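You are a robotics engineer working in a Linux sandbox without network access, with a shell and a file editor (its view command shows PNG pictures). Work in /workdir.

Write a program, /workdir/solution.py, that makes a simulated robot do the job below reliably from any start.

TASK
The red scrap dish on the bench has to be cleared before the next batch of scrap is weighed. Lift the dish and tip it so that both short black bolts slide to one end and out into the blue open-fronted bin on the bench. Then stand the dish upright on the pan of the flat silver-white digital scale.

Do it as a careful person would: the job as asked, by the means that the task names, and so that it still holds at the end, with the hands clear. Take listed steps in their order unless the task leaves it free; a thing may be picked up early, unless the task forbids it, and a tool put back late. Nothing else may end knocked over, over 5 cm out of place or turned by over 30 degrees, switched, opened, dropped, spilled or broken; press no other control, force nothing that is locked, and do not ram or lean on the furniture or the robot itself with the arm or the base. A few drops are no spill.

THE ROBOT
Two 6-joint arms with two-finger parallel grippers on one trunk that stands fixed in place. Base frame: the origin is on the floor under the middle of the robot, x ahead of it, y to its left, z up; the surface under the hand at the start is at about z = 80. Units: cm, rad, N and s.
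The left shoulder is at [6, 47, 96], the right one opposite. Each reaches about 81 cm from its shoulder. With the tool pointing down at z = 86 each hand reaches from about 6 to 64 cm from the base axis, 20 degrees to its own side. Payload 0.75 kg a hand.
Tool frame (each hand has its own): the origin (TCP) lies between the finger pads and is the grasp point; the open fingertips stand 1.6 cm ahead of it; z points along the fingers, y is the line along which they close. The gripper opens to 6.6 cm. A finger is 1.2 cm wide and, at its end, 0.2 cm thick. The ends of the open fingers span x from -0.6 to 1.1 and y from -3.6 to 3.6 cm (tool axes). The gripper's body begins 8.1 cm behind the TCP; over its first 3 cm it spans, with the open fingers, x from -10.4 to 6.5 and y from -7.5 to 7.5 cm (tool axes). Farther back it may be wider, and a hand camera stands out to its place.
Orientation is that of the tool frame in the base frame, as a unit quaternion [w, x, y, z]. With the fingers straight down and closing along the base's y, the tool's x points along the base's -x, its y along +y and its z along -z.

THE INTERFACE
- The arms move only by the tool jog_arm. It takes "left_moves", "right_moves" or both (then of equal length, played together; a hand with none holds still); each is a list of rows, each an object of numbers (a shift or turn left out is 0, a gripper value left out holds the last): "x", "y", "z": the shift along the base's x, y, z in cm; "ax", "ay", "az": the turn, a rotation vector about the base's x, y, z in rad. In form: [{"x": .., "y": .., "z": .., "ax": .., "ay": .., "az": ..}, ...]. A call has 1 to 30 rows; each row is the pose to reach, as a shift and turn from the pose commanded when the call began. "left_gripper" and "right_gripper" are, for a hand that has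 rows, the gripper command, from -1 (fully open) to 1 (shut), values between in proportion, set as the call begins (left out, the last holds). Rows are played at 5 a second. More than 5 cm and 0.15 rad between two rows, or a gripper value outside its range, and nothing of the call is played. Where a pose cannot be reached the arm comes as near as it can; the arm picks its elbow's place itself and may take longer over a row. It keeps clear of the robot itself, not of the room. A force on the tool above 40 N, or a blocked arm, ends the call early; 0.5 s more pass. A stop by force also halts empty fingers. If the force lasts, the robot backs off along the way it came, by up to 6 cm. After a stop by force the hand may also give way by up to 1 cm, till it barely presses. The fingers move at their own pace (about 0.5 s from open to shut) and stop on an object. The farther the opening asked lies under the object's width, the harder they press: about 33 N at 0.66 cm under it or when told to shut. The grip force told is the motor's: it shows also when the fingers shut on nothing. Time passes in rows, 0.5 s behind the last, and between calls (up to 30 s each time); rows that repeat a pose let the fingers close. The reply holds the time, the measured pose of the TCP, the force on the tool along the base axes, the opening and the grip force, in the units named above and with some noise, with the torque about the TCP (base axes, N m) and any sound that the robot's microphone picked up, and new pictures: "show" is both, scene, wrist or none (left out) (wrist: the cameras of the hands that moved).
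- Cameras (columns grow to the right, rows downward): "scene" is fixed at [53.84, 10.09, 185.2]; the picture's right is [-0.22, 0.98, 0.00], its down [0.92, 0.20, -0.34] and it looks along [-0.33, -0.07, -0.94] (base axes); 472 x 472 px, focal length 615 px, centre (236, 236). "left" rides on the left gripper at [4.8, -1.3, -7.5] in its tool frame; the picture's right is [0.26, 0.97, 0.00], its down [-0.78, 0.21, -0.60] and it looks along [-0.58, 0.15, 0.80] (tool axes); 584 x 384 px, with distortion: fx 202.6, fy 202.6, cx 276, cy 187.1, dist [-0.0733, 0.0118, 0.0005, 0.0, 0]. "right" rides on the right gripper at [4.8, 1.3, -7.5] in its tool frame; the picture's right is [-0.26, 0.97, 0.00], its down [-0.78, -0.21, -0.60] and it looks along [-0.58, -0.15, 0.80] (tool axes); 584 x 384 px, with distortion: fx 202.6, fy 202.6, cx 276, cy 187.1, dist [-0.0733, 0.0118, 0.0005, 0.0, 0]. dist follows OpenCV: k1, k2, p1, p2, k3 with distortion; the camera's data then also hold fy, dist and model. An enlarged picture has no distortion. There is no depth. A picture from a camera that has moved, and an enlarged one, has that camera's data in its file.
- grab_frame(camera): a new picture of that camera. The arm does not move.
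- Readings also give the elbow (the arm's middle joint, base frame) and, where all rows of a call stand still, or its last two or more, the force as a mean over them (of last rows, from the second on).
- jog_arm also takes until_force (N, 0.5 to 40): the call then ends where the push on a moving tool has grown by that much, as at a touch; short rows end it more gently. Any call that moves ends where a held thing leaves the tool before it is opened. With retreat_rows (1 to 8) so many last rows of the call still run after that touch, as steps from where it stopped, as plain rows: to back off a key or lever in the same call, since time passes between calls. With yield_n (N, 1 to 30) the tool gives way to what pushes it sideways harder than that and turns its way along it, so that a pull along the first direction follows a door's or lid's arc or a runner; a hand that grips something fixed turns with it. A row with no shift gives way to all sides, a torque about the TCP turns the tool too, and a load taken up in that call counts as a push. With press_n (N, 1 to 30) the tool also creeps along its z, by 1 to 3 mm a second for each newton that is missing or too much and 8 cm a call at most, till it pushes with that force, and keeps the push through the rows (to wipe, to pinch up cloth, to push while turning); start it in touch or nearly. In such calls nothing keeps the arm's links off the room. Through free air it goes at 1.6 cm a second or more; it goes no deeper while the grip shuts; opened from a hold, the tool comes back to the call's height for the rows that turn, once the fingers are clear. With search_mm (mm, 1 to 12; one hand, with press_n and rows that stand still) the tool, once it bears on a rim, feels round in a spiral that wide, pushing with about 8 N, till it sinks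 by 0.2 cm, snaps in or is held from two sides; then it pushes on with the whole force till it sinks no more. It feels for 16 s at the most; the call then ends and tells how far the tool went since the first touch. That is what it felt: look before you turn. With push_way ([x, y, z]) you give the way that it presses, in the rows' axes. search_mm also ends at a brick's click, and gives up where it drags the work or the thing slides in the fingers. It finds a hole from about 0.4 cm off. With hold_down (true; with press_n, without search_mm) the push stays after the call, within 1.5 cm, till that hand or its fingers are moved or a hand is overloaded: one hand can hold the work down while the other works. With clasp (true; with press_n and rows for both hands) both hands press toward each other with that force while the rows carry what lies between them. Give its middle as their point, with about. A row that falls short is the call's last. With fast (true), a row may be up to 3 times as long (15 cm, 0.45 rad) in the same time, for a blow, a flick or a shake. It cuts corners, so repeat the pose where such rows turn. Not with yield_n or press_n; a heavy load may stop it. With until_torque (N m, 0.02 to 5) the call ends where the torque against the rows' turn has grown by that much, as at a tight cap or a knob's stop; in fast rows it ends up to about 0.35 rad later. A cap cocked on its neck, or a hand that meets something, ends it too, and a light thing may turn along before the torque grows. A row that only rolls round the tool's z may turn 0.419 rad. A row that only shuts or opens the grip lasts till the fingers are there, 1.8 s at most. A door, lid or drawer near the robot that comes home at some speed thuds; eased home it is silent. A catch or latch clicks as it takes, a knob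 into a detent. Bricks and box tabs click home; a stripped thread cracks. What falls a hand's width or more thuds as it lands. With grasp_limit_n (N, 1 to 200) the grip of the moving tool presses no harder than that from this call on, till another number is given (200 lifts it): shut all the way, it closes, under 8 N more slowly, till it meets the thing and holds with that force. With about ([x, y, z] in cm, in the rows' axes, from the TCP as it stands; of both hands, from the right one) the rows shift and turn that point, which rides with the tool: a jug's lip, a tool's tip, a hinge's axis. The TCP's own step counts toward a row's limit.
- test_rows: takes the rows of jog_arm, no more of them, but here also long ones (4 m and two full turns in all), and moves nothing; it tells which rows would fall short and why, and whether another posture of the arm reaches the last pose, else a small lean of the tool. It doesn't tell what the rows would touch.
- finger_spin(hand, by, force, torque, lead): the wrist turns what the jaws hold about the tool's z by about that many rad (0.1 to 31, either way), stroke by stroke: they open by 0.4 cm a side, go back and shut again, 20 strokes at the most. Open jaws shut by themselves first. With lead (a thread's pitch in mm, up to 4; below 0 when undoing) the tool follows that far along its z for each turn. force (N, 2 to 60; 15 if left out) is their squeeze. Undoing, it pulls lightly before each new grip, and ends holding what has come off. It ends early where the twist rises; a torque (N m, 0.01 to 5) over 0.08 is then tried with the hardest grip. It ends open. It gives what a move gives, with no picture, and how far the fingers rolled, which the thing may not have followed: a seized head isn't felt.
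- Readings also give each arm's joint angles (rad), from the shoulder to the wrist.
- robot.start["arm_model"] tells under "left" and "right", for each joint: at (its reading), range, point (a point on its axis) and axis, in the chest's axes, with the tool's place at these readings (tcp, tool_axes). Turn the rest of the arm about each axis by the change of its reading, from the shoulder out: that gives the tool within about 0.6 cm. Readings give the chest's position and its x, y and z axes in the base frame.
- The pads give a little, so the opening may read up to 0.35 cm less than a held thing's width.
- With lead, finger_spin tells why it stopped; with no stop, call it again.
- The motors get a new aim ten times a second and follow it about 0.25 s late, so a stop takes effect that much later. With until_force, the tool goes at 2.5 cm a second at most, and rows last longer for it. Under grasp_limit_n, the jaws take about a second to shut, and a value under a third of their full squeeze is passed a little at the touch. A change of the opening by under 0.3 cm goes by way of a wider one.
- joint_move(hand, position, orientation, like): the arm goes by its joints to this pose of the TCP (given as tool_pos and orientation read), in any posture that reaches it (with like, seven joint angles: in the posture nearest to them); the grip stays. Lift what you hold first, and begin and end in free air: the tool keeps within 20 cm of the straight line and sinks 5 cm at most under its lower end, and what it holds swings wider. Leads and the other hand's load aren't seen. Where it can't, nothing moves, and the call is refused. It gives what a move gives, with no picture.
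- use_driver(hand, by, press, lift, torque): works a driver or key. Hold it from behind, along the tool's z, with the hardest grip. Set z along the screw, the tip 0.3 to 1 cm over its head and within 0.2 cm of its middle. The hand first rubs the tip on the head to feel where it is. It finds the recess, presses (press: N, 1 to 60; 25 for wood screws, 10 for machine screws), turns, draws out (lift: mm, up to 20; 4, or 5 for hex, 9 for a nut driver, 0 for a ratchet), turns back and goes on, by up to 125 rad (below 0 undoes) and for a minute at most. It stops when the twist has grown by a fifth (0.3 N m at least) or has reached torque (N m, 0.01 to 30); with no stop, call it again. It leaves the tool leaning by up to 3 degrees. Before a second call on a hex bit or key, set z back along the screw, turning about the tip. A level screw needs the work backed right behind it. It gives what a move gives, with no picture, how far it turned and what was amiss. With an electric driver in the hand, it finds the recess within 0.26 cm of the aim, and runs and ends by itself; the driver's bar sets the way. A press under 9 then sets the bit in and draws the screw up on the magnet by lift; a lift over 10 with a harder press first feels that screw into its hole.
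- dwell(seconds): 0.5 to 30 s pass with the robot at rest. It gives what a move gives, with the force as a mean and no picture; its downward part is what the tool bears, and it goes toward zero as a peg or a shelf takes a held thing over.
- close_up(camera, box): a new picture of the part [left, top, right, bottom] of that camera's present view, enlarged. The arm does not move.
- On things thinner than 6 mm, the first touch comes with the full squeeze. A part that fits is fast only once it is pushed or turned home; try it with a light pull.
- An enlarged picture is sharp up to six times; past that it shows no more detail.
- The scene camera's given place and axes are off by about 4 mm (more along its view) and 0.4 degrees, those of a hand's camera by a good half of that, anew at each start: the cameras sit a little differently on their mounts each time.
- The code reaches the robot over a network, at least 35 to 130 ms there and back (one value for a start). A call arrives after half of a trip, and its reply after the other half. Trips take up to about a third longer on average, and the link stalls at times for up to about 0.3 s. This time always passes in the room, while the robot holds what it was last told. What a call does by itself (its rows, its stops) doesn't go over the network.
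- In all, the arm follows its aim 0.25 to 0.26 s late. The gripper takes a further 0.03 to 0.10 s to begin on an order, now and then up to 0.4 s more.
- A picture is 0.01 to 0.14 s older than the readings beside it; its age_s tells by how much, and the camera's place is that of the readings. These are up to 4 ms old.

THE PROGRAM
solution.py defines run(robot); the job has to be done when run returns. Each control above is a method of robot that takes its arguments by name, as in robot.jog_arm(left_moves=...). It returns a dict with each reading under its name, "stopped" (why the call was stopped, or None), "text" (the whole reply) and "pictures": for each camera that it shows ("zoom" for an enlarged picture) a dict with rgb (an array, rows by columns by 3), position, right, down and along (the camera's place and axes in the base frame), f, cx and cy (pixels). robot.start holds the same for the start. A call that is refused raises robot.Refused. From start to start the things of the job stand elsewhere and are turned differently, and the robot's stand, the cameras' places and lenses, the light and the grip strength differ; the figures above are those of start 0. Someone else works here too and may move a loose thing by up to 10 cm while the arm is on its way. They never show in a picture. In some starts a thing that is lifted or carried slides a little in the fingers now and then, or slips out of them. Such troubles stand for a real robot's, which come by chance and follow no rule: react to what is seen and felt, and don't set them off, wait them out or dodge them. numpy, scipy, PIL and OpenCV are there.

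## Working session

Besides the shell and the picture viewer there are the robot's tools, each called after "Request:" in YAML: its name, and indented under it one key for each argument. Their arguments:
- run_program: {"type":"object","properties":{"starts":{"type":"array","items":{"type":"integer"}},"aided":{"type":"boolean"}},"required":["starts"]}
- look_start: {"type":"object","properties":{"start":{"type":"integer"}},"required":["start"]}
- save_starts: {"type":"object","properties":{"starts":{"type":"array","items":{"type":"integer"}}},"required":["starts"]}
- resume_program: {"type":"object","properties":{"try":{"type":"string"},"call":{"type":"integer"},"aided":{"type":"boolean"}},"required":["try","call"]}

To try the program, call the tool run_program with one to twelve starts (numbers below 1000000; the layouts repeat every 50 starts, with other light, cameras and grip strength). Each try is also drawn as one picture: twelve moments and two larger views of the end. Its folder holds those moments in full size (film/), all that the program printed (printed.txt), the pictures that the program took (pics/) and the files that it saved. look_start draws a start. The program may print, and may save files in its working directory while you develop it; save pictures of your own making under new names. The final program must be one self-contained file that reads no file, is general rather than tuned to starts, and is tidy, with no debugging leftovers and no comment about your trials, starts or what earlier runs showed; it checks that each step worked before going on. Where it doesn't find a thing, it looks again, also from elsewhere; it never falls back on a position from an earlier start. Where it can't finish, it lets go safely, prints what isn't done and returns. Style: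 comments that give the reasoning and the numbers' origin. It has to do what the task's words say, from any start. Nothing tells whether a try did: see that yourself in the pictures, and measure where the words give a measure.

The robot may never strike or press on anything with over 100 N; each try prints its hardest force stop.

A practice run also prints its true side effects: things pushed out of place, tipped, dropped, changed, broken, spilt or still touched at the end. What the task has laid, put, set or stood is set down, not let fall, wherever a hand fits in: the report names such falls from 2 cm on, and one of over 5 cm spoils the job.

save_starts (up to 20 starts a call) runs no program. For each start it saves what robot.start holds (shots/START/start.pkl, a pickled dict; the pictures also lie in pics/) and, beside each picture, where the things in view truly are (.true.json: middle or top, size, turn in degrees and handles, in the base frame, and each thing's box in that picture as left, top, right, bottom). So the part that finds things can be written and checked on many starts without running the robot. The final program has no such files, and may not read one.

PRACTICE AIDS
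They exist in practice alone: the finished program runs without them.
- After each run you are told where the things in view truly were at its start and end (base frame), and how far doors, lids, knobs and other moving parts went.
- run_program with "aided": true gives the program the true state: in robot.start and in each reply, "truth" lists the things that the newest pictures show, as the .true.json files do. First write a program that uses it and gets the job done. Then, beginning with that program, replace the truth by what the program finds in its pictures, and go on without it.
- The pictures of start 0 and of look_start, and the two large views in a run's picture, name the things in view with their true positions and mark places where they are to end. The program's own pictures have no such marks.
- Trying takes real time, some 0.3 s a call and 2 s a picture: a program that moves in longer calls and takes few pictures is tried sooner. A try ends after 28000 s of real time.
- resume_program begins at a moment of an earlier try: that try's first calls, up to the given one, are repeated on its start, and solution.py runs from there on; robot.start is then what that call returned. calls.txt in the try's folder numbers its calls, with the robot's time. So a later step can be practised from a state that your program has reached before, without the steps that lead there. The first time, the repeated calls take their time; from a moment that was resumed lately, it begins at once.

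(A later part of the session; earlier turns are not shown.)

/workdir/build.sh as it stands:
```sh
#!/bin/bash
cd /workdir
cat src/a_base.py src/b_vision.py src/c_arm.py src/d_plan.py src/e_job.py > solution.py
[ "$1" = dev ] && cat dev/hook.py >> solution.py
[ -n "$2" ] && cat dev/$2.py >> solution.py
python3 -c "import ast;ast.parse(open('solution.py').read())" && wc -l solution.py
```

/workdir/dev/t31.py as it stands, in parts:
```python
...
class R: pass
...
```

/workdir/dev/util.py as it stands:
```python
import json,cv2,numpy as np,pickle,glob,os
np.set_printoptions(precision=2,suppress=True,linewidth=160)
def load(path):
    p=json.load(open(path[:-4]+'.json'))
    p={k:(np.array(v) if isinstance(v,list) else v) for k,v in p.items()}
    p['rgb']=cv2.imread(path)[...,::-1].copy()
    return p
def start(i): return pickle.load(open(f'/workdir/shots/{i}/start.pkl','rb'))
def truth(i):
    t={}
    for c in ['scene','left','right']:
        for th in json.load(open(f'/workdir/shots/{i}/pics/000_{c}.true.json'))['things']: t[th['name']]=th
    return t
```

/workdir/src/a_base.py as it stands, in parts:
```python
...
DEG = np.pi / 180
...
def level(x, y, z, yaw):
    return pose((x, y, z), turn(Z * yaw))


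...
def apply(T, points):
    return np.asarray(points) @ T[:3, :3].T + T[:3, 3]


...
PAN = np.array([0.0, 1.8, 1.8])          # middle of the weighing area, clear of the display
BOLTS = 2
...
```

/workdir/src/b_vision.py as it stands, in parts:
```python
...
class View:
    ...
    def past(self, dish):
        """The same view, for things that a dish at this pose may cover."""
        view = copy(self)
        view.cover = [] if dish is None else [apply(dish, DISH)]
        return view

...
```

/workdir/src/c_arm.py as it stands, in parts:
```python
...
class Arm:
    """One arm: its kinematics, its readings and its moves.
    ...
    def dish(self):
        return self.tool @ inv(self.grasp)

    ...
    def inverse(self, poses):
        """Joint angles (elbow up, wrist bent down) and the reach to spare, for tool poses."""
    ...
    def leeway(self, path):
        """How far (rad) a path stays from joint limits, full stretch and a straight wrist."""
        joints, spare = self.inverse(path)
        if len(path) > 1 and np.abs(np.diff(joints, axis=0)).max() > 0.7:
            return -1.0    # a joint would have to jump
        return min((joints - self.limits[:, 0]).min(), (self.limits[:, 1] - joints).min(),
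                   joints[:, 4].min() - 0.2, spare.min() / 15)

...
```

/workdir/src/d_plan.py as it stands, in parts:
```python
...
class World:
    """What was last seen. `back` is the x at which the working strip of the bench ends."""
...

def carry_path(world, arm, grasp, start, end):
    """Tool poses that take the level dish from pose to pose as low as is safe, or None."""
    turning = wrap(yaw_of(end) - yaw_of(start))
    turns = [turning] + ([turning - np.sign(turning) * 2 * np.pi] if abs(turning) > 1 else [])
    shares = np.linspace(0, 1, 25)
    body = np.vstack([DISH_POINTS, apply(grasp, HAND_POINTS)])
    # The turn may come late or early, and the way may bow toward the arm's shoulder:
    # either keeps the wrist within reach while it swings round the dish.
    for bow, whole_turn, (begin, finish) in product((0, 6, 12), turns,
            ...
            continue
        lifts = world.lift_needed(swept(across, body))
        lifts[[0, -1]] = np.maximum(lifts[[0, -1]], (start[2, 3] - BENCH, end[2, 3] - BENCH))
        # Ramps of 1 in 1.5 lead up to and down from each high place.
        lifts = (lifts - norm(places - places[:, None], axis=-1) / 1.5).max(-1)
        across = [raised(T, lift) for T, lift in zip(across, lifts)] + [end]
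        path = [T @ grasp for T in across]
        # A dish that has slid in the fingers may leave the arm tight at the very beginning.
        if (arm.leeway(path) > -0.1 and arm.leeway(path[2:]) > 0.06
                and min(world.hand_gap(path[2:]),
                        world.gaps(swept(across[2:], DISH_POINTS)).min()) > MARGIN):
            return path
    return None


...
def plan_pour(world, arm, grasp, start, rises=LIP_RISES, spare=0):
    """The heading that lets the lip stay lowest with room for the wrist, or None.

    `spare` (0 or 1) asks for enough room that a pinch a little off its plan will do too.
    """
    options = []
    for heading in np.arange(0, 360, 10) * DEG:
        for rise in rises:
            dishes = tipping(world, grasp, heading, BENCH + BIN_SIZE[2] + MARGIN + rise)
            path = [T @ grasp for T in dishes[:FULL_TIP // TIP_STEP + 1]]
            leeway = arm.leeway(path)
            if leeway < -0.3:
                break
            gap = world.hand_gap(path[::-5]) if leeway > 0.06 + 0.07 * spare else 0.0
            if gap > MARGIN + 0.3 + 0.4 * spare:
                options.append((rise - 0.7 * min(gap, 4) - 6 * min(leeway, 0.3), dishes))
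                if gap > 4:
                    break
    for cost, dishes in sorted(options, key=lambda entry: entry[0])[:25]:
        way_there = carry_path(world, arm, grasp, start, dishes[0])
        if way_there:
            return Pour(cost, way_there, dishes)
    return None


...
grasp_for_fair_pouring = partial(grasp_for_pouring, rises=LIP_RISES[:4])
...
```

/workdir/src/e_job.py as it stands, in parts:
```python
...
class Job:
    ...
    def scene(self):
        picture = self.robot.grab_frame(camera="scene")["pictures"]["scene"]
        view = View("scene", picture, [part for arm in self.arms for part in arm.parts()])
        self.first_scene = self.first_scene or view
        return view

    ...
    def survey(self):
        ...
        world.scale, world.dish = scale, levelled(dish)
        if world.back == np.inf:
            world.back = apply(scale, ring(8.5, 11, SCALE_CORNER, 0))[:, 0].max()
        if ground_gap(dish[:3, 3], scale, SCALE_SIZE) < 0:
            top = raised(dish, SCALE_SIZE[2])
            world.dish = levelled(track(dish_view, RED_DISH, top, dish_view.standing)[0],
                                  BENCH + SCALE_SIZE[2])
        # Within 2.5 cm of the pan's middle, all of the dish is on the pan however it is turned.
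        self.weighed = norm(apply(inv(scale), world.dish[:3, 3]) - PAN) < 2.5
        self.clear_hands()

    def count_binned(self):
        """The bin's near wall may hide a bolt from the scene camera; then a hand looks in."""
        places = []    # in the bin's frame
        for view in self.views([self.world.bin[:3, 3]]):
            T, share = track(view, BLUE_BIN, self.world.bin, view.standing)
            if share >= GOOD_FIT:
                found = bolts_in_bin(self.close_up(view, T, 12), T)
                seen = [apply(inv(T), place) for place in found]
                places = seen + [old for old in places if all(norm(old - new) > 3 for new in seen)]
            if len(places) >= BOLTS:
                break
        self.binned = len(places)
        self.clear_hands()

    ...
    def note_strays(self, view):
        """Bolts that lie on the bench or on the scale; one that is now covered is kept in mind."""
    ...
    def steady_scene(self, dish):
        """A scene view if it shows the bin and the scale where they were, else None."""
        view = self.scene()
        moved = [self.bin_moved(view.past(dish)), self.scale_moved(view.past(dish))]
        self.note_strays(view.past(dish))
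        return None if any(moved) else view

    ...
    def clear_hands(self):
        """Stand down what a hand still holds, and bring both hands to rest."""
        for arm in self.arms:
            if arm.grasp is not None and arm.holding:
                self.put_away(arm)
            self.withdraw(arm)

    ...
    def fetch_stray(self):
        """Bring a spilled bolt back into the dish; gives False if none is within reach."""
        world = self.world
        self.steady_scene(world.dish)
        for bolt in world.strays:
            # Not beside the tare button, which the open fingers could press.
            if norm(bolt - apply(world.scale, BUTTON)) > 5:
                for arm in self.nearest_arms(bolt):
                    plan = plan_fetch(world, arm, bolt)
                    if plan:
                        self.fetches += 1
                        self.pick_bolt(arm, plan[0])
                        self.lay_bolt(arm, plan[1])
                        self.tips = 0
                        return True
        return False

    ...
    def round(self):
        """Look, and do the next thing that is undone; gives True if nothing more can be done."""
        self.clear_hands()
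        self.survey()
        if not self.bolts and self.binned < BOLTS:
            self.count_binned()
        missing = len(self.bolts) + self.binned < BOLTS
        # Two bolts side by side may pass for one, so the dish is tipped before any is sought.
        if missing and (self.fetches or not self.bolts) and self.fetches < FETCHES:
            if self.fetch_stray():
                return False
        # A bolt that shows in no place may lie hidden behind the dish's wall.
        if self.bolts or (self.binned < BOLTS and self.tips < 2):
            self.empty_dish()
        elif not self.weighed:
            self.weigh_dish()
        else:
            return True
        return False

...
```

```bash
cd /workdir; python3 - <<'E'
p='src/e_job.py'; s=open(p).read()
def rep(old,new):
    global s
    assert s.count(old)==1,(old,s.count(old))
    s=s.replace(old,new)
rep("""        self.weighed = norm(apply(inv(scale), world.dish[:3, 3]) - PAN) < 2.5
        self.clear_hands()
""","""        self.weighed = norm(apply(inv(scale), world.dish[:3, 3]) - PAN) < 2.5
        self.clear_hands()
        self.note_strays(self.scene().past(world.dish))
""")
rep("""            if len(places) >= BOLTS:
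                break""","""            if len(places) + len(self.world.strays) >= BOLTS:
                break""")
rep("""        self.steady_scene(world.dish)
        for bolt in world.strays:""","""        for bolt in world.strays:""")
rep("""        if not self.bolts and self.binned < BOLTS:
            self.count_binned()""","""        # A shaded corner of the bin may pass for a bolt, so a spilled one calls for a new count.
        if not self.bolts and (self.binned < BOLTS or self.world.strays):
            self.count_binned()""")
open(p,'w').write(s)
E
grep -n -E "^> |!!!|= take|measure_hold|find_standing" runs/047_start34/log.txt | head -50 | cut -c1-130; cat dev/t46.py; cat dev/mc.py
```

```text
1:> round
5:  = find_standing dish [35.9, 5.6, 80.0]y89t0 1.00 0.2s
8:  = find_standing bin [35.6, 19.5, 80.0]y-89t0 1.00 0.3s
11:> take left
36:  = measure_hold [-0.3, 3.7, 2.4] lean 34 roll 4 twist -0 0.2s
37:  = take [0.0, 3.8, 2.6] lean 30 roll 0 twist 0 1.4s
41:!!! the bin cannot be reached with this hold
42:> round
46:  = measure_hold [-0.4, 3.7, 2.4] lean 34 roll 4 twist 0 0.2s
54:> put_back left
56:> lower left
72:  = find_standing dish [35.9, 5.7, 80.0]y90t0 1.00 0.2s
75:  = find_standing bin [35.6, 19.6, 80.0]y-89t0 1.00 0.3s
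77:> take left
102:  = measure_hold [-0.3, 3.7, 2.6] lean 34 roll 3 twist -0 0.2s
103:  = take [0.0, 3.8, 2.6] lean 30 roll 0 twist 0 1.3s
107:!!! the bin cannot be reached with this hold
108:> round
112:  = measure_hold [-0.4, 3.7, 2.7] lean 35 roll 4 twist 0 0.1s
120:> put_back left
122:> lower left
138:  = find_standing dish [35.9, 5.7, 80.0]y91t0 1.00 0.2s
141:  = find_standing bin [35.6, 19.6, 80.0]y-89t0 1.00 0.3s
143:> take left
172:  = measure_hold [-0.3, 3.7, 2.8] lean 32 roll 4 twist -0 0.2s
173:  = take [0.0, 3.8, 2.6] lean 30 roll 0 twist 0 1.5s
177:!!! the bin cannot be reached with this hold
178:> round
182:  = measure_hold [-0.4, 3.7, 2.9] lean 33 roll 5 twist -0 0.2s
190:> stand left
201:  = measure_hold [-0.3, 3.7, 2.8] lean 32 roll 4 twist -0 0.1s
220:> lower left
237:  = find_standing dish [33.6, 1.8, 80.0]y59t0 0.89 0.2s
240:  = find_standing bin [35.6, 19.5, 80.0]y-90t0 1.00 0.3s
242:> take left
267:  = measure_hold [-1.7, 3.7, 2.1] lean 33 roll 2 twist 0 0.1s
268:  = take [-1.5, 3.8, 2.6] lean 30 roll 0 twist 0 1.4s
273:> tip left
276:  = measure_hold [-1.8, 3.6, 2.2] lean 33 roll 3 twist 1 0.1s
287:  = measure_hold [-1.7, 3.7, 2.2] lean 34 roll 2 twist 0 0.2s
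307:  = measure_hold [-1.8, 3.7, 2.1] lean 33 roll 3 twist 0 0.2s
309:> stand left
320:  = measure_hold [-1.8, 3.6, 2.6] lean 36 roll 3 twist 0 0.1s
339:> lower left
352:> round
356:  = find_standing dish [33.6, 2.0, 80.0]y59t0 1.00 0.1s
359:  = find_standing bin [35.6, 19.8, 80.0]y-88t0 1.00 0.3s
361:> count_binned
366:> take right
393:  = measure_hold [-1.6, 4.0, 2.4] lean 31 roll -2 twist 1 0.2s
from t31 import *
import time
r=R(); r.start=start(0); arm=Arm(r,'left'); print(arm.crank)
w=World(); w.bin=level(34.6,19,80,-89*DEG); w.scale=level(36,-17,80,-90*DEG); w.back=47
def ortho(M): return pose(np.array(M)[:3,3],Rotation.from_matrix(np.array(M)[:3,:3]).as_matrix())
g=ortho([[ 0.86,0.03,0.51,-0.1],[0,-1,0.06,3.74],[0.51,-0.05,-0.86,2.56]])
d=ortho([[-.02,-.99,-.11,34.51],[1,-.01,-.02,5.23],[.02,-.11,.99,82.18]])
print(plan_pour(w,arm,g,d) is not None)
for heading in np.arange(60,100,10)*DEG:
    out=[]
    for rise in LIP_RISES:
        dishes=tipping(w,g,heading,BENCH+BIN_SIZE[2]+MARGIN+rise)
        path=[T@g for T in dishes[:FULL_TIP//TIP_STEP+1]]
        out.append((round(arm.leeway(path),2),round(w.hand_gap(path[::-5]),1),carry_path(w,arm,g,d,dishes[0]) is not None))
    if max(o[0] for o in out)>0: print(round(heading/DEG),[(float(a),float(b),c) for a,b,c in out])
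print(arm.inverse([d@g]), arm.leeway([d@g]))
for h in (2,6,10,13,16): print(h, arm.inverse([raised(levelled(d),h)@g]), arm.leeway([raised(levelled(d),h)@g]))
"""offline coverage of the planner: python3 dev/mc.py seed n"""
import sys,time;sys.path.insert(0,'dev')
from util import *
exec(''.join(open(f'src/{n}.py').read() for n in ('a_base','b_vision','c_arm','d_plan','e_job')))
class Rb: pass
def G_(G): return f"al{G[0,3]*np.sign(G[0,0]):.1f} l{np.degrees(np.arccos(-G[2,2])):.0f}"
class J(Job):
    def take(s,arm,grasp):
        arm.grasp=grasp; s.cur=raised(s.world.dish,2); s.o+=f" take {arm.side[0]} {G_(grasp)}"
    def stand(s,arm,spots,suits=None):
        p=plan_set_down(s.world,arm,arm.grasp,s.cur,spots(s.world),suits)
        if p is None: raise Setback('NO SPOT')
        b=apply(p[0]@inv(s.world.dish),np.reshape(s.bolts,(-1,3))); s.world.dish=p[0]@level(*s.rng.normal(0,.4,2),0,s.rng.normal(0,.06)); s.bolts=list(b); s.o+=f" stand {p[0][:2,3]} {np.degrees(yaw_of(p[0])):.0f}"
def one(seed):
    rng=np.random.default_rng(seed)
    rb=Rb();rb.start=start(seed%20);j=J(rb);j.rng=rng
    dx,dy=rng.choice([35,40]),rng.choice([-5,0,5])
    scale=level(dx+1,dy-22,80,-90*DEG)
    while True:
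        B=level(rng.uniform(max(29,dx-6),dx+8),rng.uniform(15,35),80,rng.uniform(-np.pi,np.pi))
        d=level(dx,dy,80,90*DEG)
        if ground_gap(apply(d,DISH_POINTS),B,BIN_SIZE).min()>2.5: break
    w=j.world=World(d,B,scale,dx+12)
    def moved(d):
        while True:
            a=rng.uniform(0,7); m=level(*(d[:2,3]+rng.uniform(4,10)*np.array([np.cos(a),np.sin(a)])),80,yaw_of(d)+rng.uniform(-.5,.5))
            p=apply(m,DISH_POINTS)
            if min(ground_gap(p,B,BIN_SIZE).min(),ground_gap(p,scale,SCALE_SIZE).min())>0.7 and p[:,0].min()>dx-11.5: return m
    if rng.random()<.4: w.dish=d=moved(d)
    j.bolts=list(apply(d,[[1.5,0,1.6],[-1.5,0,1.6]]))
    if seed>=1000:
        t=truth(seed%20); P=lambda n: level(*t[n]['centre'][:2],80,t[n]['yaw']*DEG)@level(*rng.normal(0,.3,2),0,rng.normal(0,.01))
        d,B,scale=P('scrap dish'),P('reject bin'),P('digital scale'); dx=d[0,3]
        w=j.world=World(d,B,scale,scale[0,3]+11); j.bolts=list(apply(d,[[1.5,0,1.6],[-1.5,0,1.6]]))
    t0=time.time(); j.o=f"{seed} bin {B[:2,3].round()} {np.degrees(yaw_of(B)):.0f} dish {d[:2,3].round()}"
    try:
        for k in range(4):
            fair=j.choose(grasp_for_fair_pouring,B,w.dish)
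            if not fair and j.shifts<2 and j.shift(grasp_for_low_pouring,B): continue
            arm=j.take_for(grasp_for_fair_pouring if fair else grasp_for_pouring,B)
            if arm: break
        G=arm.grasp=pose(rng.normal(0,.2,3))@arm.grasp@pose(0,turn(rng.normal(0,.03,3)))
        p=plan_pour(w,arm,G,j.cur)
        if p is None: raise Setback('NO POUR')
        j.o+=f" LIP {apply(p.tipping[25],lip_of(G))[2]-80:.1f}"; j.cur=p.tipping[0]; j.bolts=[]
        j.stand(arm,bench_spots,j.suiting(grasp_for_weighing,scale))
        if rng.random()<.7: w.dish=moved(w.dish); j.o+=f" moved {w.dish[:2,3].round()}"
        for k in range(4):
            arm=j.take_for(grasp_for_weighing,scale)
            if arm: break
        else: raise Setback('LOOP')
    except Setback as e: j.o+=f" !!! {e}"
    return (j.o+f" t {time.time()-t0:.0f}").replace('. ',' ').replace('.]',']').replace('  ',' ')
if __name__=='__main__':
    from multiprocessing import Pool
    with Pool(os.cpu_count()) as P:
        for o in P.imap(one,range(int(sys.argv[1]),int(sys.argv[1])+int(sys.argv[2]))): print(o,flush=True)
```

```bash
cd /workdir; cat > dev/t54.py <<'E'
from t31 import *
r=R(); r.start=start(0); arm=Arm(r,'left')
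w=World(); w.bin=level(35.6,19.5,80,-89*DEG); w.scale=level(36.9,-16.5,80,-90*DEG); w.back=47.9
w.dish=d=level(35.9,5.6,80,89*DEG)
bolts=apply(d,[[1.5,0,1.6],[-1.5,0,1.6]])
g=grasp_for_fair_pouring(w,arm,d,bolts,can_hold); print(None if g is None else np.round(g,2))
if g is not None:
    p=plan_pour(w,arm,g,d,spare=1)
    q,sp=arm.inverse(p.way_there)
    for k in (0,1,2,3,5,8,12,25): print(k,np.round(p.way_there[k][:3,3],1),np.round(q[k],2),round(sp[k],1),round(arm.leeway([p.way_there[k]]),2))
print(arm.limits)
E
cd dev; head -20 t31.py; cd ..; python3 dev/t54.py
```

```text
import sys; sys.path[:0]=['/workdir','/workdir/dev']
from util import *
import solution as S
from solution import *
from multiprocessing import Pool
class R: pass
def scale_truth(n):
    for m in [n%50+50*k for k in range(6)]:
        for f in glob.glob(f'/workdir/shots/{m}/pics/000_*.true.json'):
            J=json.load(open(f)); J=J if isinstance(J,list) else J.get('things',J)
            for t in J:
                if t['name']=='digital scale': return level(*t['centre'][:2],80,t['yaw']*DEG)
def items():
    out=[]
    for d in sorted(glob.glob('/workdir/shots/*')):
        n=int(d.split('/')[-1]); r=R(); r.start=pickle.load(open(d+'/start.pkl','rb'))
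        parts=[p for s in ('left','right') for p in Arm(r,s).parts()]
        out.append((f's{n}',d+'/pics/000_scene.png',parts,scale_truth(n)))
    seen=set()
    for d in sorted(glob.glob('/workdir/runs/0[123]*_start*')):
[[ 0.87  0.    0.5   0.  ]
 [ 0.   -1.    0.    3.85]
 [ 0.5   0.   -0.87  2.6 ]
 [ 0.    0.    0.    1.  ]]
0 [32.1  5.7 95.6] [ 1.1   0.94  0.5  -0.28  2.16 -0.59] 0.7 0.04
1 [32.1  6.  95.6] [ 1.1   0.9   0.57 -0.28  2.12 -0.59] 1.0 0.07
2 [32.1  6.4 95.6] [ 1.1   0.88  0.62 -0.28  2.1  -0.59] 1.4 0.09
3 [32.1  6.7 95.6] [ 1.1   0.85  0.67 -0.28  2.07 -0.59] 1.7 0.11
5 [32.1  7.5 95.6] [ 1.09  0.8   0.76 -0.28  2.03 -0.6 ] 2.4 0.16
8 [32.1  8.5 95.6] [ 1.09  0.74  0.87 -0.29  1.97 -0.61] 3.4 0.22
12 [32.1 10.  95.6] [ 1.08  0.68  0.99 -0.3   1.91 -0.63] 4.7 0.29
25 [32.3 14.3 94.1] [ 1.05  0.52  1.31 -0.33  1.72 -0.68] 9.1 0.48
[[-3.05  3.05]
 [-1.82  1.22]
 [ 0.03  3.11]
 [-3.05  3.05]
 [-1.83  2.2 ]
 [-3.05  3.05]]
```

```bash
cd /workdir; (time python3 dev/mc.py 0 60 > dev/mc_before.txt) 2>&1 | grep real; python3 - <<'E'
p='src/d_plan.py'; s=open(p).read()
def rep(old,new):
    global s
    assert s.count(old)==1,(old,s.count(old))
    s=s.replace(old,new)
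rep("def carry_path(world, arm, grasp, start, end):","def carry_path(world, arm, grasp, start, end, spare=0):")
rep("""        if (arm.leeway(path) > -0.1 and arm.leeway(path[2:]) > 0.06
""","""        if (arm.leeway(path) > -0.1 + 0.17 * spare and arm.leeway(path[2:]) > 0.06 + 0.07 * spare
""")
rep("carry_path(world, arm, grasp, start, dishes[0])","carry_path(world, arm, grasp, start, dishes[0], spare)")
open(p,'w').write(s)
E
./build.sh; python3 dev/t54.py; python3 dev/mc.py 0 60 > dev/mc_after.txt; grep -c '!!!' dev/mc_before.txt dev/mc_after.txt; diff <(sed 's/ t [0-9]*$//' dev/mc_before.txt) <(sed 's/ t [0-9]*$//' dev/mc_after.txt) | cut -c1-200
```

```text
real	3m21.502s
1505 solution.py
[[ 0.94  0.    0.34 -1.5 ]
 [ 0.   -1.    0.    3.85]
 [ 0.34  0.   -0.94  2.6 ]
 [ 0.    0.    0.    1.  ]]
0 [32.   4.2 95.6] [ 1.09  0.83  0.66 -0.18  1.95 -0.54] 1.7 0.11
1 [32.   4.5 95.6] [ 1.09  0.8   0.71 -0.18  1.93 -0.55] 2.0 0.13
2 [32.   4.9 95.6] [ 1.09  0.78  0.75 -0.18  1.91 -0.55] 2.3 0.15
3 [32.   5.2 95.6] [ 1.08  0.76  0.79 -0.18  1.89 -0.56] 2.6 0.18
5 [32.   6.  95.6] [ 1.08  0.72  0.86 -0.19  1.86 -0.57] 3.3 0.22
8 [32.   7.  95.6] [ 1.07  0.67  0.95 -0.19  1.82 -0.59] 4.2 0.28
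12 [32.   8.5 95.6] [ 1.06  0.61  1.06 -0.2   1.76 -0.62] 5.5 0.37
25 [32.  12.8 95.8] [ 1.03  0.45  1.32 -0.23  1.64 -0.71] 9.3 0.56
[[-3.05  3.05]
 [-1.82  1.22]
 [ 0.03  3.11]
 [-3.05  3.05]
 [-1.83  2.2 ]
 [-3.05  3.05]]
dev/mc_before.txt:0
dev/mc_after.txt:0
52c52
< 51 bin [33 20] -100 dish [35 5] take l al0.0 l30 LIP 9.1 stand [33 4] 90 moved [40 6] take r al-1.5 l30
---
> 51 bin [33 20] -100 dish [35 5] take l al-1.5 l20 LIP 9.1 stand [35 2] -90 moved [39 5] take r al-1.5 l30
56c56
< 55 bin [46 19] -97 dish [40 5] take l al-1.5 l10 stand [36 2] 60 take l al-1.5 l30 LIP 9.1 stand [36 2] 60 moved [42 5] take r al-1.5 l30
---
> 55 bin [46 19] -97 dish [40 5] take l al-1.5 l10 stand [36 2] 60 take l al0.0 l30 LIP 9.1 stand [36 2] 60 moved [42 5] take r al-1.5 l30
59c59
< 58 bin [46 20] -105 dish [40 -5] take l al-1.5 l30 LIP 9.8 stand [38 -4] 90 moved [33 -4] take r al-1.5 l30
---
> 58 bin [46 20] -105 dish [40 -5] take l al-1.5 l30 LIP 10.8 stand [36 0] 90 moved [44 0] take r al-1.5 l30
```

```bash
cd /workdir; ./build.sh dev spill; cat > dev/sum.sh <<'E'
#!/bin/bash
for r in "$@"; do echo == $r; grep -n -E "SPILL|bolts_in|note_strays|^> (take|tip|pick|lay|count|put|give)|!!!" /workdir/runs/$r/log.txt | sed -E 's/, /,/g; s/ [0-9.]+s$//; s/,8[0-9]\.[0-9]\]/]/g; s/bolts_in_//; s/note_//' | awk -F: '{k=$2; if (k!=last) print; last=k}' | cut -c1-110 | tr '\n' '|' | sed 's/  = //g'; echo; done
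E
chmod +x dev/sum.sh
```

```text
1634 solution.py
```

Request:
run_program:
  starts: [0,1,55,56,57,58]
  aided: true

```text
start 0: the program ran to its end; ended at 343 s after 278 calls; force stops 0; side effects: none; picture: runs/049_start0/film.png
truly, at the start (base frame, cm): scrap dish middle [35.0, 5.0, 81.5], turned -90.0 degrees; reject bin middle [33.1, 24.4, 83.7], turned -103.0 degrees; short reject bolt middle [35.0, 6.5, 81.6], turned -90.0 degrees; short reject bolt middle [35.0, 3.5, 81.6], turned -90.0 degrees; digital scale pan top [37.8, -17.0, 81.8], turned -90.0 degrees; digital scale middle [36.0, -17.0, 80.9], turned -90.0 degrees; digital scale tare button middle [27.4, -22.5, 81.9], slid to -0.0 (shut 0.0, open 0.2); left nest clamp middle [60.5, -6.9, 88.2], turned to 0.0 degrees (shut 0.0, open 100.0); alignment pin middle [54.5, 0.0, 82.7], turned -70.0 degrees; alignment pin middle [54.5, 3.5, 82.7], turned -90.0 degrees; flange bolt middle [54.5, 16.0, 82.6], turned -67.0 degrees; flange bolt middle [54.5, 11.5, 82.6], turned -44.0 degrees; flange bolt middle [54.5, 20.5, 82.6], turned -90.0 degrees; flange bolt middle [58.0, 16.0, 82.6], turned 2.0 degrees; flange bolt middle [58.0, 11.5, 82.6], turned 25.0 degrees; flange bolt middle [58.0, 20.5, 82.6], turned -21.0 degrees
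truly, at the end (base frame, cm): scrap dish middle [37.7, -16.7, 83.3], turned 97.0 degrees; reject bin middle [33.1, 24.4, 83.7], turned -103.0 degrees; short reject bolt middle [36.3, 25.6, 81.2], turned 165.0 degrees; short reject bolt middle [50.7, 20.1, 80.7], turned 99.0 degrees; digital scale pan top [37.8, -17.0, 81.8], turned -90.0 degrees; digital scale tare button middle [27.4, -22.5, 81.9], slid to -0.0 (shut 0.0, open 0.2); digital scale middle [36.0, -17.0, 80.9], turned -90.0 degrees
truly, parts that move: digital scale tare button slides from 0 (shut) to 2 (open) mm: -0 at the start, -0 to -0 on the way, -0 at the end; left nest clamp turns from 0 (shut) to 100 (open) degrees: 0 at the start, 0 to 0 on the way, 0 at the end; right bench drawer slides from 0 (shut) to 330 (open) mm: 0 at the start, 0 to 0 on the way, 0 at the end; test bolt turns from 0 (shut) to 790 (open) degrees: 0 at the start, 0 to 0 on the way, 0 at the end
Not done: only 1 of the 2 bolts were seen in the bin.

start 1: the program ran to its end; ended at 414 s after 359 calls; force stops 0; side effects: none; picture: runs/049_start1/film.png
truly, at the start (base frame, cm): scrap dish middle [35.0, 0.0, 81.5], turned -90.0 degrees; reject bin middle [31.8, 31.8, 83.7], turned 87.0 degrees; short reject bolt middle [35.0, 1.5, 81.6], turned -90.0 degrees; short reject bolt middle [35.0, -1.5, 81.6], turned -90.0 degrees; digital scale pan top [37.8, -22.0, 81.8], turned -90.0 degrees; digital scale middle [36.0, -22.0, 80.9], turned -90.0 degrees; digital scale tare button middle [27.4, -27.5, 81.9], slid to -0.0 (shut 0.0, open 0.2); direction switch middle [61.4, 39.0, 107.5], slid to 0.0 (shut 0.0, open 1.2); flange bolt middle [54.5, 15.5, 82.6], turned -90.0 degrees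; battery pack middle [62.0, 42.0, 111.9], turned -90.0 degrees; flange bolt middle [54.5, 11.0, 82.6], turned -67.0 degrees; flange bolt middle [54.5, 6.5, 82.6], turned -44.0 degrees; flange bolt middle [58.0, 15.5, 82.6], turned -21.0 degrees; alignment pin middle [54.5, -5.0, 82.7], turned -70.0 degrees; left nest clamp middle [60.5, -11.9, 88.2], turned to 0.0 degrees (shut 0.0, open 100.0); test bolt middle [60.0, 27.5, 85.6], turned to 0.0 degrees (shut 0.0, open 790.0)
truly, at the end (base frame, cm): scrap dish middle [38.2, -21.9, 83.3], turned -89.0 degrees; reject bin middle [31.8, 31.8, 83.7], turned 87.0 degrees; short reject bolt middle [26.9, 36.7, 81.3], turned 67.0 degrees; short reject bolt middle [37.1, 34.7, 81.2], turned -16.0 degrees; digital scale pan top [37.8, -22.0, 81.8], turned -90.0 degrees; digital scale tare button middle [27.4, -27.5, 81.9], slid to -0.0 (shut 0.0, open 0.2); digital scale middle [36.0, -22.0, 80.9], turned -90.0 degrees
truly, parts that move: digital scale tare button slides from 0 (shut) to 2 (open) mm: -0 at the start, -0 to -0 on the way, -0 at the end; direction switch slides from 0 (shut) to 12 (open) mm: 0 at the start, 0 to 0 on the way, 0 at the end; left nest clamp turns from 0 (shut) to 100 (open) degrees: 0 at the start, 0 to 0 on the way, 0 at the end; test bolt turns from 0 (shut) to 790 (open) degrees: 0 at the start, 0 to 0 on the way, 0 at the end; left bench drawer slides from 0 (shut) to 330 (open) mm: 0 at the start, 0 to 0 on the way, 0 at the end; scanner trigger slides from 0 (shut) to 4 (open) mm: -0 at the start, -0 to -0 on the way, -0 at the end; right bench drawer slides from 0 (shut) to 330 (open) mm: 0 at the start, 0 to 0 on the way, 0 at the end
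Setback: the bolts have not come out.
Done: both bolts are in the bin and the dish stands on the scale.

start 55: the program ran to its end; ended at 351 s after 292 calls; force stops 0; side effects: none; picture: runs/049_start55/film.png
truly, at the start (base frame, cm): scrap dish middle [35.0, -5.0, 81.5], turned -90.0 degrees; reject bin middle [38.0, 24.8, 83.7], turned -98.0 degrees; short reject bolt middle [35.0, -3.5, 81.6], turned -90.0 degrees; short reject bolt middle [35.0, -6.5, 81.6], turned -90.0 degrees; digital scale pan top [37.8, -27.0, 81.8], turned -90.0 degrees; digital scale middle [36.0, -27.0, 80.9], turned -90.0 degrees; digital scale tare button middle [27.4, -32.5, 81.9], slid to -0.0 (shut 0.0, open 0.2); left nest clamp middle [60.5, -16.9, 88.2], turned to 0.0 degrees (shut 0.0, open 100.0); alignment pin middle [54.5, -10.0, 82.7], turned -70.0 degrees; alignment pin middle [54.5, -6.5, 82.7], turned -90.0 degrees; flange bolt middle [54.5, 10.5, 82.6], turned -90.0 degrees; flange bolt middle [54.5, 6.0, 82.6], turned -67.0 degrees; flange bolt middle [54.5, 1.5, 82.6], turned -44.0 degrees; direction switch middle [61.4, 34.0, 107.5], slid to 0.0 (shut 0.0, open 1.2); flange bolt middle [58.0, 10.5, 82.6], turned -21.0 degrees; flange bolt middle [58.0, 6.0, 82.6], turned 2.0 degrees
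truly, at the end (base frame, cm): scrap dish middle [38.0, -26.7, 83.3], turned -86.0 degrees; reject bin middle [38.0, 24.8, 83.7], turned -98.0 degrees; short reject bolt middle [42.6, 26.3, 81.2], turned -103.0 degrees; short reject bolt middle [40.5, 20.2, 81.2], turned -60.0 degrees; digital scale pan top [37.8, -27.0, 81.8], turned -90.0 degrees; digital scale tare button middle [27.4, -32.5, 81.9], slid to -0.0 (shut 0.0, open 0.2); digital scale middle [36.0, -27.0, 80.9], turned -90.0 degrees
truly, parts that move: digital scale tare button slides from 0 (shut) to 2 (open) mm: -0 at the start, -0 to -0 on the way, -0 at the end; left nest clamp turns from 0 (shut) to 100 (open) degrees: 0 at the start, 0 to 0 on the way, 0 at the end; direction switch slides from 0 (shut) to 12 (open) mm: 0 at the start, 0 to 0 on the way, 0 at the end; test bolt turns from 0 (shut) to 790 (open) degrees: 0 at the start, 0 to 0 on the way, 0 at the end; nutrunner trigger slides from 0 (shut) to 6 (open) mm: -0 at the start, -0 to -0 on the way, -0 at the end
Setback: the dish has slid too far to be tipped.
Setback: the dish has slid too far to be tipped.
Done: both bolts are in the bin and the dish stands on the scale.

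start 56: the program ran to its end; ended at 431 s after 324 calls; force stops 0; side effects: reject bolt on the floor; picture: runs/049_start56/film.png
truly, at the start (base frame, cm): scrap dish middle [35.0, 0.0, 81.5], turned -90.0 degrees; reject bin middle [34.7, 22.4, 83.7], turned -100.0 degrees; short reject bolt middle [35.0, 1.5, 81.6], turned -90.0 degrees; short reject bolt middle [35.0, -1.5, 81.6], turned -90.0 degrees; digital scale pan top [37.8, -22.0, 81.8], turned -90.0 degrees; digital scale tare button middle [27.4, -27.5, 81.9], slid to -0.0 (shut 0.0, open 0.2); digital scale middle [36.0, -22.0, 80.9], turned -90.0 degrees; flange bolt middle [54.5, 11.0, 82.6], turned -67.0 degrees; flange bolt middle [54.5, 15.5, 82.6], turned -90.0 degrees; flange bolt middle [54.5, 6.5, 82.6], turned -44.0 degrees; direction switch middle [61.4, 39.0, 107.5], slid to 0.0 (shut 0.0, open 1.2)
truly, at the end (base frame, cm): scrap dish middle [37.6, -22.0, 83.3], turned -2.0 degrees; reject bin middle [34.8, 22.4, 83.7], turned -100.0 degrees; short reject bolt middle [39.5, 22.6, 81.4], turned 56.0 degrees; digital scale pan top [37.8, -22.0, 81.8], turned -90.0 degrees; digital scale tare button middle [27.4, -27.5, 81.9], slid to -0.0 (shut 0.0, open 0.2); digital scale middle [36.0, -22.0, 80.9], turned -90.0 degrees
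truly, parts that move: digital scale tare button slides from 0 (shut) to 2 (open) mm: -0 at the start, -0 to -0 on the way, -0 at the end; direction switch slides from 0 (shut) to 12 (open) mm: 0 at the start, 0 to 0 on the way, 0 at the end; left nest clamp turns from 0 (shut) to 100 (open) degrees: 0 at the start, 0 to 0 on the way, 0 at the end; test bolt turns from 0 (shut) to 790 (open) degrees: 0 at the start, 0 to 0 on the way, 0 at the end; scanner trigger slides from 0 (shut) to 4 (open) mm: -0 at the start, -0 to -0 on the way, -0 at the end; right bench drawer slides from 0 (shut) to 330 (open) mm: 0 at the start, 0 to 0 on the way, 0 at the end
Setback: the dish has slid too far to be tipped.
Setback: the left arm stopped: stopped in row 26 (left hand): the held thing left the tool; the commanded pose is now the measured one.
Setback: the dish has been moved.
Not done: only 1 of the 2 bolts were seen in the bin.

start 57: the program ran to its end; ended at 347 s after 272 calls; force stops 0; side effects: none; picture: runs/049_start57/film.png
truly, at the start (base frame, cm): scrap dish middle [35.0, 5.0, 81.5], turned -90.0 degrees; reject bin middle [37.5, 33.5, 83.7], turned -151.0 degrees; short reject bolt middle [35.0, 6.5, 81.6], turned -90.0 degrees; short reject bolt middle [35.0, 3.5, 81.6], turned -90.0 degrees; digital scale pan top [37.8, -17.0, 81.8], turned -90.0 degrees; digital scale middle [36.0, -17.0, 80.9], turned -90.0 degrees; digital scale tare button middle [27.4, -22.5, 81.9], slid to -0.0 (shut 0.0, open 0.2); flange bolt middle [54.5, 16.0, 82.6], turned -67.0 degrees; flange bolt middle [54.5, 20.5, 82.6], turned -90.0 degrees; flange bolt middle [54.5, 11.5, 82.6], turned -44.0 degrees; left nest clamp middle [60.5,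 -6.9, 88.2], turned to 0.0 degrees (shut 0.0, open 100.0); direction switch middle [61.4, 44.0, 107.5], slid to 0.0 (shut 0.0, open 1.2); flange bolt middle [58.0, 16.0, 82.6], turned 2.0 degrees; flange bolt middle [58.0, 20.5, 82.6], turned -21.0 degrees; alignment pin middle [54.5, 0.0, 82.7], turned -70.0 degrees; flange bolt middle [58.0, 11.5, 82.6], turned 25.0 degrees
truly, at the end (base frame, cm): scrap dish middle [37.7, -16.7, 83.3], turned -92.0 degrees; reject bin middle [37.5, 33.5, 83.7], turned -151.0 degrees; short reject bolt middle [39.1, 35.3, 81.2], turned 117.0 degrees; short reject bolt middle [40.4, 34.5, 81.2], turned -32.0 degrees; digital scale pan top [37.8, -17.0, 81.8], turned -90.0 degrees; digital scale tare button middle [27.4, -22.5, 81.9], slid to -0.0 (shut 0.0, open 0.2); digital scale middle [36.0, -17.0, 80.9], turned -90.0 degrees
truly, parts that move: digital scale tare button slides from 0 (shut) to 2 (open) mm: -0 at the start, -0 to -0 on the way, -0 at the end; left nest clamp turns from 0 (shut) to 100 (open) degrees: 0 at the start, 0 to 0 on the way, 0 at the end; direction switch slides from 0 (shut) to 12 (open) mm: 0 at the start, 0 to 0 on the way, 0 at the end; test bolt turns from 0 (shut) to 790 (open) degrees: 0 at the start, 0 to 0 on the way, 0 at the end; scanner trigger slides from 0 (shut) to 4 (open) mm: -0 at the start, -0 to -0 on the way, -0 at the end; right bench drawer slides from 0 (shut) to 330 (open) mm: 0 at the start, 0 to 0 on the way, 0 at the end
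Setback: the dish is not where it was.
Done: both bolts are in the bin and the dish stands on the scale.

start 58: the program ran to its end; ended at 364 s after 297 calls; force stops 0; side effects: reject bolt on the floor; picture: runs/049_start58/film.png
truly, at the start (base frame, cm): scrap dish middle [35.0, 0.0, 81.5], turned -90.0 degrees; reject bin middle [34.8, 31.4, 83.7], turned 124.0 degrees; short reject bolt middle [35.0, 1.5, 81.6], turned -90.0 degrees; short reject bolt middle [35.0, -1.5, 81.6], turned -90.0 degrees; digital scale pan top [37.8, -22.0, 81.8], turned -90.0 degrees; digital scale middle [36.0, -22.0, 80.9], turned -90.0 degrees; digital scale tare button middle [27.4, -27.5, 81.9], slid to -0.0 (shut 0.0, open 0.2); left nest clamp middle [60.5, -11.9, 88.2], turned to 0.0 degrees (shut 0.0, open 100.0); alignment pin middle [54.5, -5.0, 82.7], turned -70.0 degrees; alignment pin middle [54.5, -1.5, 82.7], turned -90.0 degrees; flange bolt middle [54.5, 11.0, 82.6], turned -67.0 degrees; flange bolt middle [54.5, 15.5, 82.6], turned -90.0 degrees; flange bolt middle [54.5, 6.5, 82.6], turned -44.0 degrees; flange bolt middle [58.0, 11.0, 82.6], turned 2.0 degrees; flange bolt middle [58.0, 15.5, 82.6], turned -21.0 degrees; direction switch middle [61.4, 39.0, 107.5], slid to 0.0 (shut 0.0, open 1.2)
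truly, at the end (base frame, cm): scrap dish middle [37.6, -22.0, 83.3], turned -86.0 degrees; reject bin middle [34.8, 31.4, 83.7], turned 124.0 degrees; short reject bolt middle [31.4, 28.4, 81.2], turned -99.0 degrees; digital scale pan top [37.8, -22.0, 81.8], turned -90.0 degrees; digital scale tare button middle [27.4, -27.5, 81.9], slid to -0.0 (shut 0.0, open 0.2); digital scale middle [36.0, -22.0, 80.9], turned -90.0 degrees
truly, parts that move: digital scale tare button slides from 0 (shut) to 2 (open) mm: -0 at the start, -0 to -0 on the way, -0 at the end; left nest clamp turns from 0 (shut) to 100 (open) degrees: 0 at the start, 0 to 0 on the way, 0 at the end; direction switch slides from 0 (shut) to 12 (open) mm: 0 at the start, 0 to 0 on the way, 0 at the end; left bench drawer slides from 0 (shut) to 330 (open) mm: 0 at the start, 0 to 0 on the way, 0 at the end; test bolt turns from 0 (shut) to 790 (open) degrees: 0 at the start, 0 to 0 on the way, 0 at the end; emergency stop button slides from 0 (shut) to 8 (open) mm: 0 at the start, 0 to 0 on the way, 0 at the end; right bench drawer slides from 0 (shut) to 330 (open) mm: 0 at the start, 0 to 0 on the way, 0 at the end
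Setback: the dish has been moved.
Not done: only 1 of the 2 bolts were seen in the bin.
```

```bash
cd /workdir; dev/sum.sh 049_start56 049_start58 049_start1 049_start55; for r in 56 58; do echo $r; grep -n -o -E " b\[.*\]$" runs/049_start$r/log.txt | awk -F: '{if ($2!=l) print; l=$2}' | sed 's/, /,/g' | head -24 | tr '\n' ' '; echo; done
```

```text
== 049_start56
7:dish [[35.1,1.5],[35.1,-1.5]]|13:strays []|14:> take left|30:strays []|40:SPILL at [35.0,-1.5] True|54:> tip left|90:dish []|99:strays [[41.3,-7.2]]|141:dish []|146:strays [[41.3,-7.2]]|147:> count_binned|151:bin []|160:> pick_bolt right|180:> lay_bolt right|209:dish [[30.9,1.0]]|214:strays []|216:> take left|232:strays []|246:> tip left|250:!!! the dish has slid too far to be tipped|264:strays []|275:!!! the left arm stopped: stopped in row 26 (left hand): the held thing left the tool; the commanded pose |282:dish [[38.3,7.1]]|287:strays []|289:> take left|305:strays []|320:> tip left|355:dish []|363:strays []|406:dish []|411:strays []|412:> count_binned|416:bin [[39.9,22.4]]|421:bin [[38.4,22.0]]|424:> take left|428:!!! the dish has been moved|434:dish []|439:strays []|440:> count_binned|444:bin [[39.9,22.5]]|449:bin [[38.4,22.1]]|452:> take left|472:strays []|487:> tip left|530:dish []|538:strays []|581:dish []|586:strays []|587:> count_binned|591:bin [[39.9,22.4]]|596:bin [[38.4,22.0]]|599:> take right|618:strays []|676:dish []|682:strays []|683:> count_binned|687:bin [[39.9,22.4]]|692:bin [[38.4,22.1]]|
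== 049_start58
7:dish [[34.1,-1.2],[34.1,1.8]]|13:strays []|14:> take left|30:strays []|40:SPILL at [29.9,-1.5] True|54:> tip left|89:dish []|97:strays [[32.2,-0.8]]|138:dish []|143:strays [[32.2,-0.8]]|144:> count_binned|148:bin []|157:> pick_bolt right|177:> lay_bolt right|205:dish [[30.9,12.4]]|210:strays []|212:> take left|228:strays []|242:> tip left|277:dish []|285:strays []|326:dish []|331:strays []|332:> count_binned|336:bin [[30.6,29.1]]|341:bin [[31.3,29.2]]|344:> take left|360:strays []|374:> tip left|417:dish []|425:strays []|467:dish []|472:strays []|473:> count_binned|477:bin [[30.6,29.1]]|482:bin [[31.3,29.1]]|485:> take right|492:!!! the dish has been moved|499:dish []|504:strays []|505:> count_binned|509:bin [[30.6,29.1]]|514:bin [[31.2,29.1]]|517:> take right|533:strays []|593:dish []|599:strays []|600:> count_binned|604:bin [[30.6,29.1]]|609:bin [[31.2,29.2]]|
== 049_start1
7:dish [[35.4,-1.7],[35.4,1.3]]|13:strays []|14:> take left|30:strays []|40:SPILL at [35.3,-1.5] True|54:> tip left|86:dish []|92:> tip left|124:dish []|130:> tip left|162:dish []|163:!!! the bolts have not come out|176:strays []|224:dish []|229:strays [[28.2,6.5]]|230:> count_binned|234:bin []|243:> pick_bolt left|263:> lay_bolt left|290:dish [[34.7,2.5]]|295:strays []|297:> take left|313:strays []|327:> tip left|363:dish []|371:strays [[35.9,-4.7]]|416:dish []|421:strays [[35.9,-4.7]]|422:> count_binned|426:bin [[33.5,34.3]]|429:> pick_bolt right|448:> lay_bolt right|477:dish [[30.4,10.6]]|482:strays []|483:> take left|499:strays []|513:> tip left|545:dish [[33.0,30.0,94.9]]|551:> tip left|588:dish []|596:strays []|641:dish []|646:strays []|647:> count_binned|651:bin [[27.6,36.8],[37.7,34.8]]|652:> take right|668:strays []|731:dish []|737:strays []|
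== 049_start55
7:dish [[34.8,-7.4],[34.8,-4.4]]|13:strays []|14:> take left|30:strays []|40:SPILL at [30.8,-1.5] True|55:> tip left|59:!!! the dish has slid too far to be tipped|72:strays [[43.4,3.5],[43.9,1.1]]|124:dish []|129:strays [[43.4,3.5],[43.9,1.1]]|130:> count_binned|134:bin []|137:> pick_bolt left|158:> lay_bolt left|189:dish [[29.8,-4.2]]|194:strays [[43.4,3.8]]|197:> pick_bolt left|218:> lay_bolt left|243:dish [[27.4,-3.3],[29.7,-4.3]]|248:strays []|249:> take left|265:strays []|279:> tip left|283:!!! the dish has slid too far to be tipped|296:strays []|347:dish [[39.3,10.7],[39.9,8.8]]|352:strays []|353:> take left|369:strays []|383:> tip left|418:dish []|426:strays []|474:dish []|479:strays []|480:> count_binned|484:bin [[40.7,19.3],[42.5,25.1]]|485:> take right|501:strays []|561:dish []|567:strays []|
56
4: b[[35.0,1.5,81.6],[35.0,-1.5,81.6]] 36: b[[34.3,2.3,83.3],[34.3,-0.7,83.2]] 47: b[[41.5,-7.3,80.7],[11.5,-16.1,0.7]] 162: b[[41.5,-7.3,80.7]] 183: b[[30.1,2.4,89.4]] 206: b[[30.6,1.2,81.1]] 238: b[[32.2,1.7,82.2]] 242: b[[32.3,1.7,82.2]] 247: b[[34.0,16.1,90.1]] 254: b[[34.0,16.0,94.5]] 266: b[[34.0,16.0,94.6]] 279: b[[38.0,7.5,81.1]] 312: b[[38.5,7.3,86.7]] 316: b[[35.0,12.0,83.4]] 321: b[[31.9,13.1,91.7]] 332: b[[34.1,19.3,90.4]] 335: b[[34.1,19.3,90.3]] 343: b[[33.4,19.4,89.3]] 352: b[[39.5,22.6,81.4]] 
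58
4: b[[35.0,1.5,81.6],[35.0,-1.5,81.6]] 36: b[[34.4,2.2,83.5],[34.4,-0.8,83.4]] 47: b[[28.3,-20.5,0.7],[33.3,-1.0,80.7]] 159: b[[33.3,-1.0,80.7]] 180: b[[31.4,11.6,88.3]] 202: b[[31.7,11.9,81.1]] 234: b[[34.0,12.4,83.1]] 238: b[[34.2,12.4,83.1]] 243: b[[34.3,36.8,91.3]] 254: b[[33.6,35.5,91.9]] 265: b[[33.6,34.5,90.7]] 274: b[[31.4,28.4,81.2]] 
```

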